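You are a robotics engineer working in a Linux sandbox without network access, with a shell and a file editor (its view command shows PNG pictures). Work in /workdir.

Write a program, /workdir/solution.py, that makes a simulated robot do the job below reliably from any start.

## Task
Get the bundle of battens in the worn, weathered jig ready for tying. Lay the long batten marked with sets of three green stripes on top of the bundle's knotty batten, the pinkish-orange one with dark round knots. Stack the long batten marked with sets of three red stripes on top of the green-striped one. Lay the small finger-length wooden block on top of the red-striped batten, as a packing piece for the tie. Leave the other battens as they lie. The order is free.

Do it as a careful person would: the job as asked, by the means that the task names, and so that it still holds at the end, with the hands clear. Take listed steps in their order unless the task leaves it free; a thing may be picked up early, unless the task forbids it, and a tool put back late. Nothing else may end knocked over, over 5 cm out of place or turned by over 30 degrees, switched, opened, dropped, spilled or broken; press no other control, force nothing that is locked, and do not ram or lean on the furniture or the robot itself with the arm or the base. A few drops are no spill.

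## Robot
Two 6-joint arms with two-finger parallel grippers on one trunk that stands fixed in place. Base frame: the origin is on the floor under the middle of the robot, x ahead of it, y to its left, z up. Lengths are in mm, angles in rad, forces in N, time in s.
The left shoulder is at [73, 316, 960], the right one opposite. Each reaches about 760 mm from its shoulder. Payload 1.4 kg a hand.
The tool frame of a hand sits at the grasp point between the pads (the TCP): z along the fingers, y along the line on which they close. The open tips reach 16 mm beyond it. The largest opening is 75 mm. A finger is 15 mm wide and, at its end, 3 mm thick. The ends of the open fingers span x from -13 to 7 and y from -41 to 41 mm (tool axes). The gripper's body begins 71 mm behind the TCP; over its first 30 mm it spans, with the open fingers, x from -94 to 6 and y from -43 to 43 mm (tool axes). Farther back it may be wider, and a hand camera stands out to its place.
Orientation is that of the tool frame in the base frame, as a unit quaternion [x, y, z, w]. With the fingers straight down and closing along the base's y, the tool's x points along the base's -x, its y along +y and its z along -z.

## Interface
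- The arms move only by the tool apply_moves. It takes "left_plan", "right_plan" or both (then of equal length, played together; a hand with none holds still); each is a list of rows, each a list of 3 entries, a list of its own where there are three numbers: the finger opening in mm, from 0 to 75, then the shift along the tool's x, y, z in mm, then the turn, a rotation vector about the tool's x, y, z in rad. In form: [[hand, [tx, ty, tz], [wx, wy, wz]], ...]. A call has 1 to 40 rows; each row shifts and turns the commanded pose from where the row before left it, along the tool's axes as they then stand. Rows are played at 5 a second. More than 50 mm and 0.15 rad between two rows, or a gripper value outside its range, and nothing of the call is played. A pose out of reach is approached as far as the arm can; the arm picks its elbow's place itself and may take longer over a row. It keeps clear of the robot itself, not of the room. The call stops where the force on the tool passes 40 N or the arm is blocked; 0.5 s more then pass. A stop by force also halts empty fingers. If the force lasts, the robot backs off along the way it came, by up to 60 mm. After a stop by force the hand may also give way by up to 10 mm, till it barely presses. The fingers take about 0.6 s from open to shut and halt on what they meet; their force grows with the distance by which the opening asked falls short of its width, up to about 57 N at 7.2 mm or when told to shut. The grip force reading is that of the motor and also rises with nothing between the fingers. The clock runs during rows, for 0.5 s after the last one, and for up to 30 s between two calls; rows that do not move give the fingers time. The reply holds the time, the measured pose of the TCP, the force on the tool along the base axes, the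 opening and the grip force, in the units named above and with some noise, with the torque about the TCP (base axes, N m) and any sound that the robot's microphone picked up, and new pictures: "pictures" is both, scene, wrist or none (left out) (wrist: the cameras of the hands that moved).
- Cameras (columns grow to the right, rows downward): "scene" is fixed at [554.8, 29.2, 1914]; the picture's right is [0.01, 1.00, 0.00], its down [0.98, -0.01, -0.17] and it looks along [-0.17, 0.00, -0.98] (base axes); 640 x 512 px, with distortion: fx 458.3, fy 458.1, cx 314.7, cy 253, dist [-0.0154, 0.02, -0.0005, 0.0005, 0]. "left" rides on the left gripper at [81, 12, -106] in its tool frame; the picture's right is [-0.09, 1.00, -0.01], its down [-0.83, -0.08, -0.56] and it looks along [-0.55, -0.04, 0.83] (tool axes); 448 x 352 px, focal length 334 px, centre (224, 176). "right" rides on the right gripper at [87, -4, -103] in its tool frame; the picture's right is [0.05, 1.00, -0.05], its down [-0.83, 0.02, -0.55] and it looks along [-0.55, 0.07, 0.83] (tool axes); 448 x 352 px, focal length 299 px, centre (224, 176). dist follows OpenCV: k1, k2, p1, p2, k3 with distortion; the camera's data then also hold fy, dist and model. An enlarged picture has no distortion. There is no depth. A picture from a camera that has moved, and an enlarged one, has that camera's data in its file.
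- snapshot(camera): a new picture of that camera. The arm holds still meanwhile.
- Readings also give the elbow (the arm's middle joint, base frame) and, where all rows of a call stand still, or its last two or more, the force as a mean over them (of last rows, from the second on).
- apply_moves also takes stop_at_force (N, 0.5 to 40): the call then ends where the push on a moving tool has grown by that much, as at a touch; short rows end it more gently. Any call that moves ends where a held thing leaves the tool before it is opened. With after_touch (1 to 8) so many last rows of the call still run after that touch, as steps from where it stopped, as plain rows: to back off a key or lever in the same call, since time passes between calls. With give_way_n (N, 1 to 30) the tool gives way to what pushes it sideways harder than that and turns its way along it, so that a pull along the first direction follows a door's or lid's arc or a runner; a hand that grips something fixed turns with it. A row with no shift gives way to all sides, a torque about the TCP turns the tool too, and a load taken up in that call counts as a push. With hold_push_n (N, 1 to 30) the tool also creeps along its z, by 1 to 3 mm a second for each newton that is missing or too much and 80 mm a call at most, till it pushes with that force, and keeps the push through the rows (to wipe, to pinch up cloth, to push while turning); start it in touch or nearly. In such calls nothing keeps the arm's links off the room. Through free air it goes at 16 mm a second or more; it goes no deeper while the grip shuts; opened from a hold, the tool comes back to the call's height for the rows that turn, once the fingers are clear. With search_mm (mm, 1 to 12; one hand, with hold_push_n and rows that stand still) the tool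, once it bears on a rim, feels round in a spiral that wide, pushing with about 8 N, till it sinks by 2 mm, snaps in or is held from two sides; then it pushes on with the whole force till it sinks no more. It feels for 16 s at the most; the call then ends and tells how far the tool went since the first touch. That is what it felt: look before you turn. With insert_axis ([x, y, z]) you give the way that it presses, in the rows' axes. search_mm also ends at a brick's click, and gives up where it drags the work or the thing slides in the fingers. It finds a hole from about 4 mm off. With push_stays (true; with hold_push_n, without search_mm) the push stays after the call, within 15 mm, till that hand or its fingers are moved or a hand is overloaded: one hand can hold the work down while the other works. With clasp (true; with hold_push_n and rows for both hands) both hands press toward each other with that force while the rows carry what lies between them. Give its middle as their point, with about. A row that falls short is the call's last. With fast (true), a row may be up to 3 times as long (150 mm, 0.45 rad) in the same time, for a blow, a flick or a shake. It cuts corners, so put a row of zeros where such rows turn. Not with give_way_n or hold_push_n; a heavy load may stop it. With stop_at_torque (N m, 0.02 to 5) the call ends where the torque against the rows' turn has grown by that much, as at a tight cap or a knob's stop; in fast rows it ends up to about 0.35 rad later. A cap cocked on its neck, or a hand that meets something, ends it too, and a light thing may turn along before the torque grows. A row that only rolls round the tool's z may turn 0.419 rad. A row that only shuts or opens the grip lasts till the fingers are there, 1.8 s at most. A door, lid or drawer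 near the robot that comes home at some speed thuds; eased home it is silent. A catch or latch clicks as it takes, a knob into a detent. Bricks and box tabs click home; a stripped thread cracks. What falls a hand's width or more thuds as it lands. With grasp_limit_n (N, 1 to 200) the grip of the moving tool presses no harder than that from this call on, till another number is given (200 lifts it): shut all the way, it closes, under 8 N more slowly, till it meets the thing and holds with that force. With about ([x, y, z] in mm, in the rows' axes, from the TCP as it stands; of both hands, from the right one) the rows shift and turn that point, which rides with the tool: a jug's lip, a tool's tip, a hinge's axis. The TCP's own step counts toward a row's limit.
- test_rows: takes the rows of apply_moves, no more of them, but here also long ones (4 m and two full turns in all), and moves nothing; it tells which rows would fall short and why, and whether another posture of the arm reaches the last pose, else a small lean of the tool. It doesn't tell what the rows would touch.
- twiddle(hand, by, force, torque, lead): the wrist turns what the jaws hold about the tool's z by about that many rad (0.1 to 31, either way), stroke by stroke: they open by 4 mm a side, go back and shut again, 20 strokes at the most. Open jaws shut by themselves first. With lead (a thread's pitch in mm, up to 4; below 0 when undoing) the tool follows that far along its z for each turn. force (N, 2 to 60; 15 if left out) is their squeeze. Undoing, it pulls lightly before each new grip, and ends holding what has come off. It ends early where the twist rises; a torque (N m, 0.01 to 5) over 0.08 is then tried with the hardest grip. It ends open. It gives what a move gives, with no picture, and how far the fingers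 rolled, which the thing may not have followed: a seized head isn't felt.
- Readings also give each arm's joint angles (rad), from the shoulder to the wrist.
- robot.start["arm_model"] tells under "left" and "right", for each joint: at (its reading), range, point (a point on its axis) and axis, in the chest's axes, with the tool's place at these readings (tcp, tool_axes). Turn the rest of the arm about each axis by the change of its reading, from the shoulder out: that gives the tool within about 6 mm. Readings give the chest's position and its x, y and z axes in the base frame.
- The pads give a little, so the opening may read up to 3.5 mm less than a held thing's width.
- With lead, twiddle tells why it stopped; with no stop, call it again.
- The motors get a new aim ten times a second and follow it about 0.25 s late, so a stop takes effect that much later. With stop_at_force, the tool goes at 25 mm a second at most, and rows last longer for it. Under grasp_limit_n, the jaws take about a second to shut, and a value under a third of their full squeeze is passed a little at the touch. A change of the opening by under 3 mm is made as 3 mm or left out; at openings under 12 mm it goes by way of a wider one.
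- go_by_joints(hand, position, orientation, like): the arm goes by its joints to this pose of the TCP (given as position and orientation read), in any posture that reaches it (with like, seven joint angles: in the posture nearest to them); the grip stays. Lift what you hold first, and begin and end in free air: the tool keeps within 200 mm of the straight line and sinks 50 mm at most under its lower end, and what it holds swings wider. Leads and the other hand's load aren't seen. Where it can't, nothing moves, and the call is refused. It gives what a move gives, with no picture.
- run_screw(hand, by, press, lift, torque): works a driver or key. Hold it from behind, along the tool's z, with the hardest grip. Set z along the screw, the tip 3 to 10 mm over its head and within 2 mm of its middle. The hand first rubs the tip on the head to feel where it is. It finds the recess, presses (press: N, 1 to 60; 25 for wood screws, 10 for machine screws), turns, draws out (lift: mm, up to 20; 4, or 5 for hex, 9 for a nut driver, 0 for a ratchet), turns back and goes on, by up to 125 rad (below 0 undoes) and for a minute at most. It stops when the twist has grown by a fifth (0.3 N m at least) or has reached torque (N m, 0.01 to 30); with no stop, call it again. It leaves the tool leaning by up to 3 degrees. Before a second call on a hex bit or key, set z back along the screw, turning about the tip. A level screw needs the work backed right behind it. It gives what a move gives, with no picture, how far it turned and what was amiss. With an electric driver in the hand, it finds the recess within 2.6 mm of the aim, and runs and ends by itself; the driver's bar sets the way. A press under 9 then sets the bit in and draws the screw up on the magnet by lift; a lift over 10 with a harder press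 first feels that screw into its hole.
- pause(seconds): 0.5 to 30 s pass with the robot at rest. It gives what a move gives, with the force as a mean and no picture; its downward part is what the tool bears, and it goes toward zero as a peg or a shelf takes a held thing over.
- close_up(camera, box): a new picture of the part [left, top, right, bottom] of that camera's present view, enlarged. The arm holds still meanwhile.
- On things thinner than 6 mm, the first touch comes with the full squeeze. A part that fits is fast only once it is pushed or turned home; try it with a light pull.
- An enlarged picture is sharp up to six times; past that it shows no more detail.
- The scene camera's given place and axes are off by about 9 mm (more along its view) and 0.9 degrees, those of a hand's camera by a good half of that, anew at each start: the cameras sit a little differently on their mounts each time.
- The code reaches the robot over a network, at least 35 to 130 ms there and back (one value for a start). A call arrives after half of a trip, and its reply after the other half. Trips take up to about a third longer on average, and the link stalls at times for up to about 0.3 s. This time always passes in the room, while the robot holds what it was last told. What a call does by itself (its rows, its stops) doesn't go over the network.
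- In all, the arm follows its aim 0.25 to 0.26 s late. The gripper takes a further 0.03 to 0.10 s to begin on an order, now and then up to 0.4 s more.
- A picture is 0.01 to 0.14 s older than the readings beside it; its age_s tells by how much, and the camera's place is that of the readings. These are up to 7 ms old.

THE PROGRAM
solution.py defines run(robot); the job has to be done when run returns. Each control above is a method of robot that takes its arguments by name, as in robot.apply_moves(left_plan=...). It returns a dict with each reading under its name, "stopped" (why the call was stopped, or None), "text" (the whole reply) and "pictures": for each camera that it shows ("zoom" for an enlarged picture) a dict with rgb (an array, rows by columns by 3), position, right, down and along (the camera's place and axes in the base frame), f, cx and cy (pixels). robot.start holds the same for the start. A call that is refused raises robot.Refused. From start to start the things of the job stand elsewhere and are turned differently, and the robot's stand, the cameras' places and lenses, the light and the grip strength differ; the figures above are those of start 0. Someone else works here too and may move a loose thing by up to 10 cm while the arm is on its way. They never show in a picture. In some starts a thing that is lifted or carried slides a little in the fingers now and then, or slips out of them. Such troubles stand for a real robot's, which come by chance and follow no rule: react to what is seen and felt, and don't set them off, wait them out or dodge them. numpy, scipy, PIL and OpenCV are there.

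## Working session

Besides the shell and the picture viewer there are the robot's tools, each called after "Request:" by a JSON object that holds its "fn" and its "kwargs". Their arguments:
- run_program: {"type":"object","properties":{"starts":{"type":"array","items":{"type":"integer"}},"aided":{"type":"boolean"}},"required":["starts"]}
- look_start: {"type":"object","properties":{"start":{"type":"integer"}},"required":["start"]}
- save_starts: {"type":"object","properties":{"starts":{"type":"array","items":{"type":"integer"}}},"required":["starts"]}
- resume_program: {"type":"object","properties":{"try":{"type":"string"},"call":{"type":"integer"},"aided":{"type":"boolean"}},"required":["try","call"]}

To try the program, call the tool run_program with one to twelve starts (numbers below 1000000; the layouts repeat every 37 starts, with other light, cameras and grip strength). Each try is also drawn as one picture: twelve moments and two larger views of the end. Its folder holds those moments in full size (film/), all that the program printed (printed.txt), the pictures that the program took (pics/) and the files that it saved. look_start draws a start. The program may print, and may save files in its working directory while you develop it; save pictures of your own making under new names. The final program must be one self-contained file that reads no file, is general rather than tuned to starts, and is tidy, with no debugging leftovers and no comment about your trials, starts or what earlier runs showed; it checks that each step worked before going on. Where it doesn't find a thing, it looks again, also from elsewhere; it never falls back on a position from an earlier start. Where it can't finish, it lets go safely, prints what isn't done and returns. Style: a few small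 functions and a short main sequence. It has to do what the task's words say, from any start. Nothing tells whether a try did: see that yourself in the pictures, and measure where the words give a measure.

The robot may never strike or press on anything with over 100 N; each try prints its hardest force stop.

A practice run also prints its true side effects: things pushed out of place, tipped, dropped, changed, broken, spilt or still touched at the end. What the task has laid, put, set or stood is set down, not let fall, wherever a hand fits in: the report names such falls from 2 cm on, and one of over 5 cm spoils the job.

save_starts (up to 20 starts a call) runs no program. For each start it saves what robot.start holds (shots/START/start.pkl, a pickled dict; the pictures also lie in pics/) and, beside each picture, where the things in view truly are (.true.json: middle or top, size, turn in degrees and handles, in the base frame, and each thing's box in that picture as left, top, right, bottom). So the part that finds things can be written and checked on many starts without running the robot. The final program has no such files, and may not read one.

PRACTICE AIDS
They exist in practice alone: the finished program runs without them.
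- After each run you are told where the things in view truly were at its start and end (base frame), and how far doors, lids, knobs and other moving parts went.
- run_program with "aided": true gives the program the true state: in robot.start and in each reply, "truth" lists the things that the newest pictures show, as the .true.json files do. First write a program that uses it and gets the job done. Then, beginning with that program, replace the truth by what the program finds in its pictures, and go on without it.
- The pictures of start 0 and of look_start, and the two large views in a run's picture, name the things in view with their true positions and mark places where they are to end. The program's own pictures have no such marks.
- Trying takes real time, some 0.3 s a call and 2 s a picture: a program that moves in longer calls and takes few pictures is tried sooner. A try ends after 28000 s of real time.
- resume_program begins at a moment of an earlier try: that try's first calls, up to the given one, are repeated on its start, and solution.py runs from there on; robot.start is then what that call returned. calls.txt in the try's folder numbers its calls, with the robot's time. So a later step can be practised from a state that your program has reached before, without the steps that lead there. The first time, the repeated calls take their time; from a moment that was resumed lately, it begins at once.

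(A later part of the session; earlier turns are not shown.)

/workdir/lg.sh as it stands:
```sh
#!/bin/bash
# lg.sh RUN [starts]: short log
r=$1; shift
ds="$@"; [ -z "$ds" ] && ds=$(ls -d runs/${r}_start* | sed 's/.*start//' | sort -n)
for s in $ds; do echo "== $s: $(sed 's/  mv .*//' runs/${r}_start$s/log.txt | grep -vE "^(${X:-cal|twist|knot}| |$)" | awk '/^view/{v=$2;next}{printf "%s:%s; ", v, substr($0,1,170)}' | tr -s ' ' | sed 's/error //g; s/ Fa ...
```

```bash
cd /workdir && X='cal|knot|gap|twist|way75 \[ ?-?0\. +-?0\.|way58|seat right|relook|resync|error' N=900 ./lg.sh 045; for d in runs/045_*; do grep -E "mv (shift<set_down<carry_block) \| l" $d/log.txt | head -1 | cut -c34-80; done
```

```text
== 311: 48:seat left [13.3 -3.1 -0.5]; 49:seat left [0. 0.2 0.1]; 52:block [296.6 26.9] 58.0 79; 
== 313: 48:seat left [-6.4 -1.7 8.3]; 49:seat left [ 0.5 -0.2 -0.3]; 52:block [90.4 98.4] 5.0 79; 
== 315: 48:seat left [-13.6 0. 9.9]; 49:seat left [-0.5 0.1 -0.4]; 52:block [112.1 21. ] 79.0 79; 
== 316: 52:seat left [-5.3 3.5 7.3]; 53:seat left [ 0. -0. -0.8]; 56:block [178.6 11.2] 159.0 80; 
== 318: 51:seat left [-2.4 -7.5 6.6]; 52:seat left [ 0.6 0.2 -0.5]; 55:block [-43.9 -37.5] 8.0 78; 55:way0 [163. 67.] 0.5 20 25 [-48. -37. 31.] hlp [165. -24. 15.] low 68.0; 59:block [106.3 38.1] 9.0 80; 
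== 319: 48:seat left [-1.8 -1.7 7.5]; 49:seat left [ 0.6 0.1 -0.6]; 52:block [230. 232.9] 103.0 81; 59:left hand out of reach, approached as far as the arm can: row 1 (row 1: the arm can't take that pose from this posture; short by 0.0 mm and 0.07 rad); 
== 320: 48:seat left [4.3 0.4 3.3]; 49:seat left [ 0.5 -0.2 -0.7]; 52:block [388.3 25.4] 40.0 83; 
== 321: 48:seat left [ 6.6 -0.2 8.2]; 49:seat left [-1. 0.3 -0.1]; 52:block [260.9 18.2] 125.0 82; 
== 322: 6:survey: the green-striped batten was not found; 13:survey: the green-striped batten was not found; 20:survey: the green-striped batten was not found; 27:survey: the green-striped batten was not found; 34:survey: the green-striped batten was not found; 41:survey: the green-striped batten was not found; 41:Not done: green-striped batten on the knotty one; red-striped batten on the green one; block on the red one; 
== 323: 40:lay_batten: a hand is held up; 48:lay_batten: a hand is held up; 56:lay_batten: a hand is held up; 64:lay_batten: a hand is held up; 72:lay_batten: a hand is held up; 80:lay_batten: a hand is held up; 80:Not done: green-striped batten on the knotty one; red-striped batten on the green one; block on the red one; 80:stopped in row 2 (right hand): the force on the tool passed its limit at 40 N (the readings are from after the stop); the commanded pose is now the measured one; 80:park: a move was stopped: stopped in row 2 (right hand): the force on the tool passed its limit at 40 N (the readings are from after the stop); the commanded pose is now ; 
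 l [477. 430. 923.] e[-0.7  0.3 -0. ] r[-0.7  0
 l [453. 446. 929.] e[-0.4  0.5  5.1] r[ 0.2  0
 l [363. 462. 926.] e[-0.3 -1.3  5.8] r[-0.2 -0
 l [399. 465. 938.] e[-0.4  0.2  4. ] r[ 0.4  0
 l [488. 388. 927.] e[-1.2 -0.2  0.3] r[-0.4  0
 l [407. 407. 934.] e[0.1 1.2 4. ] r[ 1.1 -0.3 
 l [408. 408. 927.] e[-0.3  0.3  2.8] r[ 0.5  0
 l [427. 376. 930.] e[-0.   0.6  5.4] r[ 0.1 -0
```

```bash
cd /workdir && ls && wc -l src/* && cat src/a_head.py src/b_arm.py
```

```text
build.sh
cam.py
dump.py
ed.py
ev.py
kin.py
lay.py
lg.sh
lib0.py
marks.py
mont.py
obs.pkl
pics
runs
shots
solution.py
src
src_019
src_033
src_035
src_038
src_040
src_044
st.py
start0
sub.py
t.py
t1.py
t2.py
t3.py
t4.py
t5.py
t_lean.py
t_scene.py
tb0.py
tb1.py
tb10.py
tb2.py
tb3.py
tb4.py
tb5.py
tb6.py
tb7.py
tb8.py
tb9.py
tf.py
tm.py
tm2.py
tm3.py
tm4.py
tm5.py
tm6.py
   80 src/a_head.py
  210 src/b_arm.py
  100 src/c_see.py
  206 src/d_batten.py
  337 src/e_block.py
   27 src/f_main.py
   34 src/z_dev.py
  994 total
"""Stack the green- and the red-striped batten on the knotty one, and lay the block on top.

Each hand measures with its own camera what it is about to touch, so the errors of its readings cancel.
A line is a pair of points on the middle of a batten's top, one as each hand (left, right) measures it.
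"""
import contextlib
import functools
import itertools
import re

import cv2
import numpy as np
from scipy import ndimage, optimize
from scipy.spatial.transform import Rotation

AHEAD, LEFT, UP = np.eye(3)
WIDTH, THICK, BLOCK_LENGTH = 32.0, 22.0, 84.0  # battens and block have the same section
STRIPE_PITCH, SET_SPACING, SET_TO_END = 15.6, 525.0, 145.0  # stripe to stripe, set to set, on to the bundle's end
BATTEN_WEIGHT = 5.0
BLOCK_OPENING = 58.0
GRIP_DEPTH = 15.0  # fingertips below the top of what they hold
PRESS_DEPTH = 12.0  # aimed this far into a thing, the soft arm presses with about 3 N
FREE_SPOT = np.array([115.0, 30.0, 0.0])  # on the bench beyond the bundle, in the jig's axes
PITCH = -15.0  # of the hands at work, camera down
TIP, WRIST = np.array([[0.0, 0.0, 16.0], [-44.0, 0.0, -200.0]])  # in the tool frame
TRUNK = 200.0, 480.0  # ahead and aside; a wrist within this would meet the robot's body
AXES = "right", "down", "along"
STIFFNESS = np.array([80, 80, np.inf, 80, 10, 10, 10]) * 1e3  # of the joints, N mm / rad
TRIM_LIMIT = np.array([10, 10, 15, 0.025, 0.025, 0.025])
TRAVEL_HEIGHT = 995.0  # about the highest that the fingertips get while pointing down
RETREAT = 90.0  # how far the fingers go in and out along themselves
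ATTEMPTS = 6


class Failed(Exception):
    """A step did not work."""


class FellShort(Failed):
    """An arm did not get as far as it was told."""


def unit(vector):
    return vector / np.linalg.norm(vector)


def turned(vector, degrees):
    return Rotation.from_euler("z", degrees, degrees=True).apply(vector)


def nudged(pose, change):
    """A pose (point, rotation) after a shift and a turn, given as six numbers."""
    return pose[0] + change[:3], Rotation.from_rotvec(change[3:]) * pose[1]


def between(start, end, count):
    """Points and rotations from one pose to another in so many steps, with the wrist going straight."""
    turns = start[1] * Rotation.from_rotvec(np.linspace(0, (start[1].inv() * end[1]).as_rotvec(), count + 1))
    wrists = np.linspace(*(point + turn.apply(WRIST) for point, turn in (start, end)), count + 1)
    return wrists - turns.apply(WRIST), turns


def axes_of(line):
    """Level directions of a line: along it to the robot's right, and across it away from the robot."""
    along = unit((line[1] - line[0]) * [1, 1, 0])
    return along, np.cross(UP, along)


def tool_frame(heading, lean=0.0, pitch=0.0):
    """Fingers down with the camera toward heading, then leant sideways and pitched (camera up), in degrees."""
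    upright = Rotation.from_matrix(np.c_[heading, np.cross(heading, UP), -UP])
    return upright * Rotation.from_euler("XY", [lean, pitch], degrees=True)


def tilts_of(turn):
    """Lean and pitch of a tool frame, in degrees."""
    x, y, z = turn.inv().apply(UP)
    return np.degrees([np.arcsin(-y), np.arctan2(x, -z)])


# ---------------------------------------------------------------- arms

class Hand:
    """One arm. Its poses are those of the fingertips: (point, rotation)."""

    def __init__(self, robot, side):
        self.robot, self.side = robot, side
        self.outward = LEFT if side == "left" else -LEFT
        self.model = {key: np.array(value) for key, value in robot.start["arm_model"][side].items()}
        self.offsets = np.zeros(7)  # true joint angles beyond the readings
        self.lens = np.zeros(3)  # true place of the camera beyond the given one, tool axes
        self.opening = 75.0
        self.read(robot.start)
        self.resync()

    def read(self, reply):
        tcp = np.array(reply[f"{self.side}_position"])
        turn = Rotation.from_quat(reply[f"{self.side}_orientation"])
        self.reading, self.gap = (tcp, turn), reply[f"{self.side}_opening"]
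        self.jacobian = self.forward(np.array(reply[f"{self.side}_joint angles"]))[2]
        tcp, self.turn = nudged(self.reading, self.jacobian @ self.offsets)
        self.tip = tcp + self.turn.apply(TIP)

    def resync(self):
        """Go on from where the arm is read to be."""
        self.commanded, self.goal = self.reading, (self.tip, self.turn)
        self.relax()

    def relax(self):
        self.load = 0.0  # weight that the commands allow for
        self.trim = np.zeros(6)  # shift and turn that cancel the tracking error

    def holds(self):
        return self.opening == 0 and self.gap > THICK / 2

    def forward(self, joints):
        """TCP, orientation and Jacobian at these joint angles."""
        turn, shift, axes, points = np.eye(3), np.array(self.robot.start["chest position"]), [], []
        for axis, point, angle in zip(self.model["axis"], self.model["point"], joints - self.model["at"]):
            axes.append(turn @ axis)
            points.append(turn @ point + shift)
            turn = turn @ cv2.Rodrigues(axis * angle)[0]
            shift = points[-1] - turn @ point
        tcp = turn @ self.model["tcp"] + shift
        return tcp, Rotation.from_matrix(turn @ self.model["tool_axes"].T), np.c_[np.cross(axes, tcp - points), axes].T

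    def command_for(self, point, turn, slack=0.5):
        """The TCP pose to command so that the sagging arm comes to this pose; None if it is out of reach by slack."""
        point, turn = nudged((point, turn), self.trim)
        tcp = point - turn.apply(TIP)
        wrist = tcp + turn.apply(WRIST)
        if wrist[0] < TRUNK[0] - slack and abs(wrist[1]) < TRUNK[1]:
            return None
        margin = np.array([0.05, 0.05, 0, 0.25, 0.02, 0.05, 0.04])
        low, high = self.model["range"].T + self.offsets
        joints = np.array([0, 0.6, 0, 1.5, 1, 1.57, 0])
        for allowed in [0.5] * 24 + [slack]:
            got, got_turn, jacobian = self.forward(joints)
            error = np.r_[tcp - got, 200 * (turn * got_turn.inv()).as_rotvec()]
            if np.linalg.norm(error) < allowed:
                return self.forward(joints - self.offsets + jacobian[2] * self.load / STIFFNESS)[:2]
            jacobian[3:] *= 200
            step = jacobian.T @ np.linalg.solve(jacobian @ jacobian.T + 30 * np.eye(6), error)
            joints += step / max(1, 2 * np.abs(step).max())
            joints = np.clip(joints, low + margin, high - margin)
        return None

    def rows_to(self, command, count):
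        """Rows that lead to a TCP pose, which becomes the commanded one."""
        points, turns = between(self.commanded, command, count)
        self.commanded = command
        steps, spin = turns[:-1].inv().apply(np.diff(points, axis=0)), (turns[0].inv() * turns[1]).as_rotvec()
        return [[self.opening, step.tolist(), spin.tolist()] for step in steps]

    def shoot(self):
        """A new picture of this hand's camera, with the readings that go with it."""
        picture = self.robot.snapshot(camera=self.side)["pictures"][self.side]
        return dict(picture, reading=self.reading, jacobian=self.jacobian)

    def view(self, shot=None):
        """That picture or a new one, with the camera's place corrected."""
        shot = shot or self.shoot()
        tcp, turn = nudged(shot["reading"], shot["jacobian"] @ self.offsets)
        fix = turn * shot["reading"][1].inv()
        position = tcp + fix.apply(shot["position"] - shot["reading"][0]) + turn.apply(self.lens)
        return dict(shot, position=position, **{axis: fix.apply(shot[axis]) for axis in AXES})


def move(goals, opening=None, speed=40.0):
    """Move hands together in straight lines to their goals {hand: pose}, at speed mm a row."""
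    commands = {hand: hand.command_for(*pose, slack=20) for hand, pose in goals.items()}
    if None in commands.values():
        raise Failed("a place is out of reach")
    count = max(np.linalg.norm(tcp - hand.commanded[0]) + 280 * (turn * hand.commanded[1].inv()).magnitude()
                for hand, (tcp, turn) in commands.items()) // speed + 1
    plans = {}
    for hand, command in commands.items():
        hand.goal, hand.opening = goals[hand], hand.opening if opening is None else float(opening)
        rest = [[hand.opening, [0, 0, 0], [0, 0, 0]]]
        plans[f"{hand.side}_plan"] = hand.rows_to(command, min(int(count), 39)) + rest
    try:
        reply = hand.robot.apply_moves(**plans)
    except hand.robot.Refused as refusal:
        reply = dict(hand.robot.pause(seconds=0.5), stopped=str(refusal))
    print(*[l for l in reply["text"].splitlines() if not l.startswith(("time_s", "left_", "right_", "chest", "stops so")) and "joints allow" not in l], end="")  # DBG
    for hand in goals:
        hand.read(reply)
    if reply["stopped"] or any(float(mm) > 6 for mm in re.findall(r"short by ([\d.]+) mm", reply["text"])):
        for hand in goals:
            hand.resync()
        raise Failed(f"a move was stopped: {reply['stopped']}") if reply["stopped"] else FellShort("a move fell short")


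def shift(hands, offset=0.0, **how):
    """Move hands by an offset from their last goals."""
    move({hand: (hand.goal[0] + offset, hand.goal[1]) for hand in hands}, **how)


def settle(hands, tolerance, rounds=5):
    """Trim the commands until the readings are at the goals; the way that the fingers close counts most."""
    for _ in range(rounds):
        errors = np.array([np.r_[h.goal[0] - h.tip, (h.goal[1] * h.turn.inv()).as_rotvec()] for h in hands])
        if np.linalg.norm(hands[0].turn.inv().apply(errors[:, :3]) * [0.3, 1, 0.5], axis=1).max() < tolerance:
            return
        if sum(hand.holds() for hand in hands) == 2:  # hands on one batten can only roll it, together
            errors[:, 3:] = errors[:, 3:].mean(0) * LEFT
        for hand, error in zip(hands, errors):
            hand.trim = np.clip(hand.trim + 0.7 * error, -TRIM_LIMIT, TRIM_LIMIT)
        shift(hands, speed=2)
    if max(np.linalg.norm(hand.goal[0] - hand.tip) for hand in hands) > 10:
        raise Failed("a hand is held up")


def frame_for(hands, points, heading, pitch=PITCH):
    """The tool frame for points on or over a batten: leant, or else skewed, until there is some reach to spare."""
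    for skew, lean in itertools.product(range(0, 25, 6), sorted(range(-34, 60, 2), key=abs)):
        turn = tool_frame(turned(heading, skew), lean, pitch)
        spares = 8 * (AHEAD + UP), turn.apply(20 * UP), -8 * AHEAD
        if all(hand.command_for(point + spare, turn) for spare in spares for hand, point in zip(hands, points)):
            return turn
    raise Failed("a place is out of reach")


def reach(hands, points, heading, pitch=PITCH, turn=None, **how):
    """Bring the fingertips to points on or over a batten."""
    turn = frame_for(hands, points, heading, pitch) if turn is None else turn
    move({hand: (point, turn) for hand, point in zip(hands, points)}, **how)


def rise(hand, height=TRAVEL_HEIGHT):
    """Draw a hand back along its fingers and then up, as far as it gets toward this height."""
    for way in (-RETREAT * hand.turn.apply(UP), 250 * UP):
        for point in np.linspace(hand.goal[0] + way, hand.goal[0], 25, endpoint=False):
            if point[2] < height and hand.command_for(point, hand.goal[1]):
                with contextlib.suppress(FellShort):
                    move({hand: (point, hand.goal[1])})
                break


def stand_by(hands, ahead=330, aside=350):
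    turn = tool_frame(-AHEAD, 0, PITCH)
    move({hand: (ahead * AHEAD + aside * hand.outward + TRAVEL_HEIGHT * UP, turn) for hand in hands})


def park(hands):
    """Take the hands up and aside, out of the scene camera's view of the work."""
    let_go(hands)
    for hand in hands:
        hand.relax()
        rise(hand)
    stand_by(hands)
    stand_by(hands, 170, 520)
    for hand in hands:
        if np.linalg.norm(hand.tip - hand.goal[0]) > 8:
            print('resync', hand.side, hand.tip - hand.goal[0])  # DBG
            hand.resync()


def check_hold(hands):
    if not all(hand.holds() for hand in hands):
        raise Failed("the fingers do not hold it")


def grip(hands):
    shift(hands, opening=0)
    check_hold(hands)


def set_down(hands):
    """Lower what the hands hold by the last millimetres, until they press lightly, and open them."""
    for hand in hands:
        hand.load = -1.0
    shift(hands, -7 * UP, speed=4)
    shift(hands, opening=min(max(hand.gap for hand in hands) + 14, 75))
    for hand in hands:
        hand.relax()


def let_go(hands):
    """After a mishap: lower whatever is still held until it rests on something, and open the hands."""
    holding = sinking = [hand for hand in hands if hand.holds()]
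    with contextlib.suppress(Failed):
        while sinking:
            heights = {hand: hand.tip[2] for hand in sinking}
            shift(sinking, -25 * UP, speed=5)
            sinking = [hand for hand in sinking if hand.tip[2] < heights[hand] - 8]
    if holding:
        move({hand: (hand.tip, hand.turn) for hand in holding}, opening=60)
```

```bash
cd /workdir && cat src/c_see.py src/d_batten.py
```

```text
# ---------------------------------------------------------------- pictures

def project(view, points):
    """Pixels (column, row) of points in the base frame."""
    offset = points - view["position"]
    depth = np.maximum(offset @ view["along"], 1.0)
    plane = np.stack([offset @ view["right"], offset @ view["down"]], -1) / depth[..., None]
    radius2 = np.minimum((plane ** 2).sum(-1, keepdims=True), 2.0)
    k1, k2 = view.get("dist", (0, 0))[:2]
    return view["f"] * plane * (1 + k1 * radius2 + k2 * radius2 ** 2) + [view["cx"], view["cy"]]


def top_view(view, origin, along, us, vs):
    """Log colours of the level plane through origin: columns at us along, rows at vs across."""
    points = origin + us[None, :, None] * along + vs[:, None, None] * np.cross(UP, along)
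    colours = np.log(view["rgb"].astype(np.float32) + 8)
    return cv2.remap(colours, project(view, points).astype(np.float32), None, cv2.INTER_LINEAR)


def paint(colours, colour):
    """How far each pixel tends to green or to red."""
    return (colours[..., 1] - colours[..., 0]) * (1 if colour == "green" else -1)


def find_stripes(view, colour, near, along, span):
    """Where a set of three stripes shows on the level of near, within span of it; None if none does."""
    u, v = np.meshgrid(np.arange(-30, 31, 2), np.arange(-8, 9, 2)) / np.array(STRIPE_PITCH)
    pattern = np.float32(sum(np.exp(-((u - k) / 0.25) ** 2 - (v / 0.75) ** 4) for k in (-1, 0, 1)))
    pattern -= pattern.mean()
    best, spot = 0.78, None
    for scale in 1.08 ** np.arange(-6, 8):
        steps = np.arange(-span - 30, span + 31, 2 * scale)
        plane = paint(top_view(view, near, along, steps, steps), colour)
        likeness = cv2.matchTemplate(plane, pattern, cv2.TM_CCOEFF_NORMED)
        strength = cv2.matchTemplate(plane, pattern / (pattern ** 2).sum(), cv2.TM_CCORR)
        _, score, _, (column, row) = cv2.minMaxLoc(likeness * (strength > 0.15))
        if score > best:
            best, spot = score, near + steps[column + 15] * along + steps[row + 4] * np.cross(UP, along)
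    return spot


def range_stripes(view, colour, spot, along):
    """The true middle of the set that shows at spot: its distance follows from the stripes' spacing."""
    us = np.arange(-34, 34.1, 0.25)
    for _ in range(3):
        profile = paint(top_view(view, spot, along, us, np.arange(-8, 9.0)), colour).mean(0)
        above = np.maximum(profile - np.percentile(profile, [10, 95]).mean(), 0)
        labels, count = ndimage.label(above)
        stripes = np.argsort(ndimage.sum(above, labels, range(1, count + 1)))[-3:] + 1
        middles = np.sort([np.average(us, weights=above * (labels == k)) for k in stripes])
        if len(middles) < 3 or not 0.7 < (middles[2] - middles[1]) / (middles[1] - middles[0]) < 1.4:
            return None
        ray = spot + (middles[0] + middles[2]) / 2 * along - view["position"]
        spot = view["position"] + ray * 2 * STRIPE_PITCH / (middles[2] - middles[0])
    return spot


def find_edges(view, near, along, span):
    """Middle and direction of the batten whose two top edges run past near, within span to the side."""
    vs = np.arange(-span - WIDTH / 2, span + WIDTH / 2 + 0.1, 0.5)
    apart, fits = int(2 * WIDTH) - 2, []
    for angle in np.arange(-9, 9.1, 0.5):
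        direction = turned(along, angle)
        profile = top_view(view, near, direction, np.arange(-110, 25, 2.0), vs).mean(1)
        edge = np.sqrt(np.linalg.norm(ndimage.gaussian_filter1d(profile, 1, axis=0, order=1), axis=1))
        pair = ndimage.gaussian_filter1d(edge[apart:] + edge[:-apart], 1.5)
        fits.append((pair.max(), near + vs[pair.argmax() + apart // 2] * np.cross(UP, direction), direction))
    return max(fits, key=lambda fit: fit[0])[1:]


def read_stripes(view, colour, near, along):
    """Middle and direction of the batten's top at the stripes that show near a point; None if none do."""
    spot = find_stripes(view, colour, near, along, 130)
    spot = None if spot is None else range_stripes(view, colour, spot, along)
    return None if spot is None else find_edges(view, spot, along, 3)


def find_knot(view, near, along):
    """The clearest dark round knot on bright wood, on the level of near and within a bundle's width of it."""
    us, vs = np.arange(-330, 100, 2.0), np.arange(-90, 91, 2.0)
    plane = cv2.GaussianBlur(top_view(view, near, along, us, vs), (0, 0), 1)
    plain = ndimage.median_filter(plane, (1, 31, 1))
    dark = (plain - plane).mean(-1)
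    u, v = np.meshgrid(np.arange(-30, 31, 2), np.arange(-12, 13, 2))
    likeness = cv2.matchTemplate(dark, np.float32(np.exp(-(u / 10) ** 2 - (v / 6) ** 2)), cv2.TM_CCOEFF_NORMED)
    red = plain[..., 0]
    likeness *= ((dark > 0.12) & (red > np.percentile(red, 90) - 0.3))[6:-6, 15:-15]
    _, score, _, (column, row) = cv2.minMaxLoc(likeness)
    return near + us[column + 15] * along + vs[row + 6] * np.cross(UP, along) if score > 0.87 else None


def find_fingertip(backdrop, guess):
    """Pixel of the end of the dark finger that rises into the bright backdrop near the guess."""
    column, row = np.meshgrid(np.arange(-40, 41), np.arange(-40, 41)) / np.array(4.0)
    finger = cv2.GaussianBlur(np.float32((row < 0) | (np.abs(column) > 2 + 0.5 * row)), (0, 0), 3)
    patch = cv2.resize(cv2.getRectSubPix(backdrop, (81, 81), tuple(guess)), None, fx=4, fy=4)
    corner = cv2.minMaxLoc(cv2.matchTemplate(np.log(patch + 8), finger, cv2.TM_CCOEFF_NORMED))[3]
    return guess + (np.array(corner) + 40.5) / 4 - 40.5


def scene_view(robot, near, span):
    """The scene camera's enlarged picture of the surroundings of a point."""
    scene = robot.start["pictures"]["scene"]
    corners = project(scene, near + span * np.array([[1, 1, 0], [1, -1, 0], [-1, 1, 0], [-1, -1, 0]]))
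    size = np.array(scene["rgb"].shape[1::-1])
    low = np.clip(corners.min(0), 0, size - 120)
    box = np.r_[low, np.clip(corners.max(0), low + 120, size)]
    return robot.close_up(camera="scene", box=box.astype(int).tolist())["pictures"]["zoom"]


def search_views(hand, near, span):
    """Pictures of an area: the scene camera's, then the hand's from one place after another."""
    yield scene_view(hand.robot, near, span)
    for (ahead, pitch), aside in itertools.product(((380, -15), (500, -28)), (0, -0.6, 0.6)):
        pose = np.array([ahead, near[1] + aside * span, TRAVEL_HEIGHT]), tool_frame(-AHEAD, 0, pitch)
        if hand.command_for(*pose):
            move({hand: pose})
            yield hand.view()


def first_found(finds, what):
    """The first of the finds that is not None."""
    for found in finds:
        if found is not None:
            return found
    raise Failed(f"{what} was not found")


# ---------------------------------------------------------------- battens

def hover(hands, points, along, height, pitch=PITCH):
    """Hold open hands over points of a batten, set back so that their cameras see them."""
    offset = height * (UP + np.tan(np.radians(30 - pitch)) * along)
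    reach(hands, [point + offset for point in points], along, pitch, opening=75)


def search_batten(hands, colour, level):
    """A rough line through the two sets of stripes that are nearest to the hands."""
    park(hands)
    line, near = [], np.array([500.0, 400.0, level])
    for hand in hands:
        views = search_views(hand, near, SET_SPACING / 2)
        line.append(first_found((find_stripes(view, colour, near, -LEFT, SET_SPACING / 2) for view in views),
                                f"the {colour}-striped batten"))
        near = line[0] - SET_SPACING * LEFT
    stand_by(hands)
    return np.array(line)


def sight_stripes(hand, colour, near, along):
    """The batten's top at the stripes, its direction and the picture; from here, or else from elsewhere."""
    for aside in (None, 0, 50, -50):
        if aside is not None:
            hover([hand], [near + 40 * along + aside * np.cross(UP, along)], along, 100)
        shot = hand.shoot()
        found = read_stripes(hand.view(shot), colour, near, along)
        if found:
            return *found, shot
    raise Failed(f"the {hand.side} hand does not see the {colour} stripes")


def measure_batten(hands, colour, line, heights):
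    """The line through a batten's stripes, looked at from these heights in turn."""
    for height in heights:
        along, _ = axes_of(line)
        hover(hands, line, along, height)
        line = np.array([sight_stripes(hand, colour, point, along)[0] for hand, point in zip(hands, line)])
    return line


def calibrate_cameras(hands, line):
    """Correct each camera's place by its own fingertips, which show dark against the bundle."""
    along, across = axes_of(line)
    backdrops = []
    for aside in (-75, -50, 20, 45):
        hover(hands, line + aside * across - 50 * along, along, 50)
        views = [hand.view() for hand in hands]
        backdrops.append([view["rgb"][..., 0] for view in views])
    for hand, view, backdrop in zip(hands, views, np.max(backdrops, 0).astype(np.float32)):
        tips = hand.tip + hand.turn.apply([[5, -39.5, 0], [5, 39.5, 0]])
        seen = [find_fingertip(backdrop, guess) for guess in project(view, tips)]
        fit = optimize.least_squares(lambda offset: np.ravel(project(view, tips - offset) - seen), np.zeros(3))
        print('cal', hand.side, hand.turn.inv().apply(fit.x), fit.fun)  # DBG
        if np.abs(fit.fun).max() < 4:
            hand.lens += hand.turn.inv().apply(fit.x)


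def outer_stripes(view, pixels):
    """Where the outer stripes of a level set lie, if they show at these two pixels."""
    rays = np.c_[(pixels - [view["cx"], view["cy"]]) / view["f"], [1, 1]] @ [view[axis] for axis in AXES]
    rays /= -rays[:, 2:]
    return view["position"] + rays * 2 * STRIPE_PITCH / np.linalg.norm(rays[1] - rays[0])


def calibrate_wrists(hands, line):
    """Find the wrists' offsets with which all views of the green batten agree on where it lies."""
    along, _ = axes_of(line)
    sightings = {hand: [] for hand in hands}
    for pitch, height in itertools.product((-PITCH, PITCH), (100, 45)):
        hover(hands, line, along, height, pitch)
        for hand, point in zip(hands, line):
            spot, direction, shot = sight_stripes(hand, "green", point, along)
            sightings[hand].append((shot, project(hand.view(shot), spot + np.outer([-1, 1], STRIPE_PITCH * direction))))

    def misfit(offsets):
        hands[0].offsets[4:], hands[1].offsets[4:] = np.split(offsets, 2)
        ends = np.array([[outer_stripes(hand.view(shot), pixels) for shot, pixels in sightings[hand]]
                         for hand in hands])
        middles = ends.mean((1, 2))
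        skews = np.diff(ends, axis=2) @ axes_of(middles)[1]
        return np.r_[np.ravel(ends.mean(2) - middles[:, None]), 2 * skews.ravel(), 20 * offsets]

    offsets = optimize.least_squares(misfit, np.zeros(6), loss="soft_l1").x
    print('twist', np.degrees(offsets), np.abs(misfit(offsets)).max().round(1), misfit(offsets).std().round(1))  # DBG
    if misfit(offsets).std() > 3:
        misfit(np.zeros(6))
        raise Failed("the views of the green-striped batten do not agree")


def knot_search(hand, point, along):
    """What the hand finds of knots from one place over the bundle after another."""
    for back, aside in itertools.product((-60, 40, 110), (-45, 0, 45)):
        hover([hand], [point + back * along + aside * np.cross(UP, along)], along, 80)
        yield find_knot(hand.view(), point + back * along - THICK * UP, along)


def find_knotty(hands, green):
    """The line of the knotty batten beside the green one's."""
    along, across = axes_of(green)
    knots = np.array([first_found(knot_search(hand, point, along), "a knot") for hand, point in zip(hands, green)])
    print('knots', (knots - green) @ np.c_[along, across])  # DBG
    line = green + np.outer((knots - green) @ across, across) - THICK * UP
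    for span in (14, 5):
        hover(hands, line, along, 42)
        line = np.array([find_edges(hand.view(), point, along, span)[0] for hand, point in zip(hands, line)])
        print('knotty', line.ravel())  # DBG
    return line


def take_batten(hands, line):
    """Slide the fingers down on both sides of a batten, no wider open than it needs, and grip."""
    along, _ = axes_of(line)
    middles = line - THICK / 2 * UP
    turn = frame_for(hands, middles, along)
    pointing, lean = turn.apply(UP), abs(tilts_of(turn)[0])
    sine, cosine = np.sin(np.radians(lean)), np.cos(np.radians(lean))
    reach(hands, middles - (THICK + WIDTH / 2 * sine) * pointing, along, turn=turn, speed=15,
          opening=WIDTH * cosine + THICK * sine + 12)
    settle(hands, 1.5)
    reach(hands, middles + (GRIP_DEPTH - THICK / 2 + max(lean - 18, 0) / 2) * pointing, along, turn=turn, speed=8)
    settle(hands, 2.0)
    grip(hands)


def carry_batten(hands, target):
    """Lift the held batten, carry it over the target line and set it down there."""
    along, _ = axes_of(target)
    start = np.array([hand.tip for hand in hands])
    rest = target + (THICK - GRIP_DEPTH) * UP
    lengthwise = (rest - start) @ along
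    rest -= np.outer(lengthwise - lengthwise.mean(), along)
    lift = max((rest - start)[:, 2].mean(), 0) + 18
    for hand, load in zip(hands, (BATTEN_WEIGHT, 0.0)):  # the left hand holds the middle
        hand.relax()
        hand.load = load
    for points, speed, tolerance in ((start + lift * UP, 10, 4), (rest + 18 * UP, 12, 2), (rest + 7 * UP, 4, 0.9)):
        reach(hands, points, along, speed=speed)
        settle(hands, tolerance)
        check_hold(hands)
    print('twist lean', np.degrees((hands[0].turn.inv() * hands[1].turn).as_rotvec()))  # DBG
    set_down(hands)
    reach(hands, rest - 35 * hands[0].turn.apply(UP), along, speed=10)


def survey(hands):
    """Calibrate the hands and give the line of the knotty batten."""
    green = measure_batten(hands, "green", search_batten(hands, "green", TRAVEL_HEIGHT - 100), (95,))
    calibrate_cameras(hands, green)
    calibrate_wrists(hands, measure_batten(hands, "green", green, (60,)))
    return find_knotty(hands, measure_batten(hands, "green", green, (70, 45)))


def lay_batten(hands, colour, target):
    """Find a batten and lay it on the target line until it is seen to lie there.

    One that the hands must lean far out for does not sit square in them, so it is first laid nearer.
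    """
    _, across = axes_of(target)
    line = measure_batten(hands, colour, search_batten(hands, colour, target[:, 2].mean()), (80, 45))
    aim = target.copy()
    for _ in range(ATTEMPTS):
        aside, above = ((line - target - THICK * UP) @ np.c_[across, UP]).T
        print('error', colour, aside, above)  # DBG
        if np.abs(aside).max() < 3 and np.abs(above).max() < 9:
            return line
        if np.abs(aside).max() < 10:
            aim -= np.outer(aside / 2, across)
        far_out = aside.max() > 160 and tilts_of(frame_for(hands, line, axes_of(line)[0]))[0] > 19
        take_batten(hands, line)
        print('gaps', [hand.gap for hand in hands], far_out)  # DBG
        place = target + 143 * across + np.outer(above, UP) if far_out else aim
        carry_batten(hands, place)
        line = measure_batten(hands, colour, place + THICK * UP, (45,))
    raise Failed(f"the {colour}-striped batten does not lie in its place")
```

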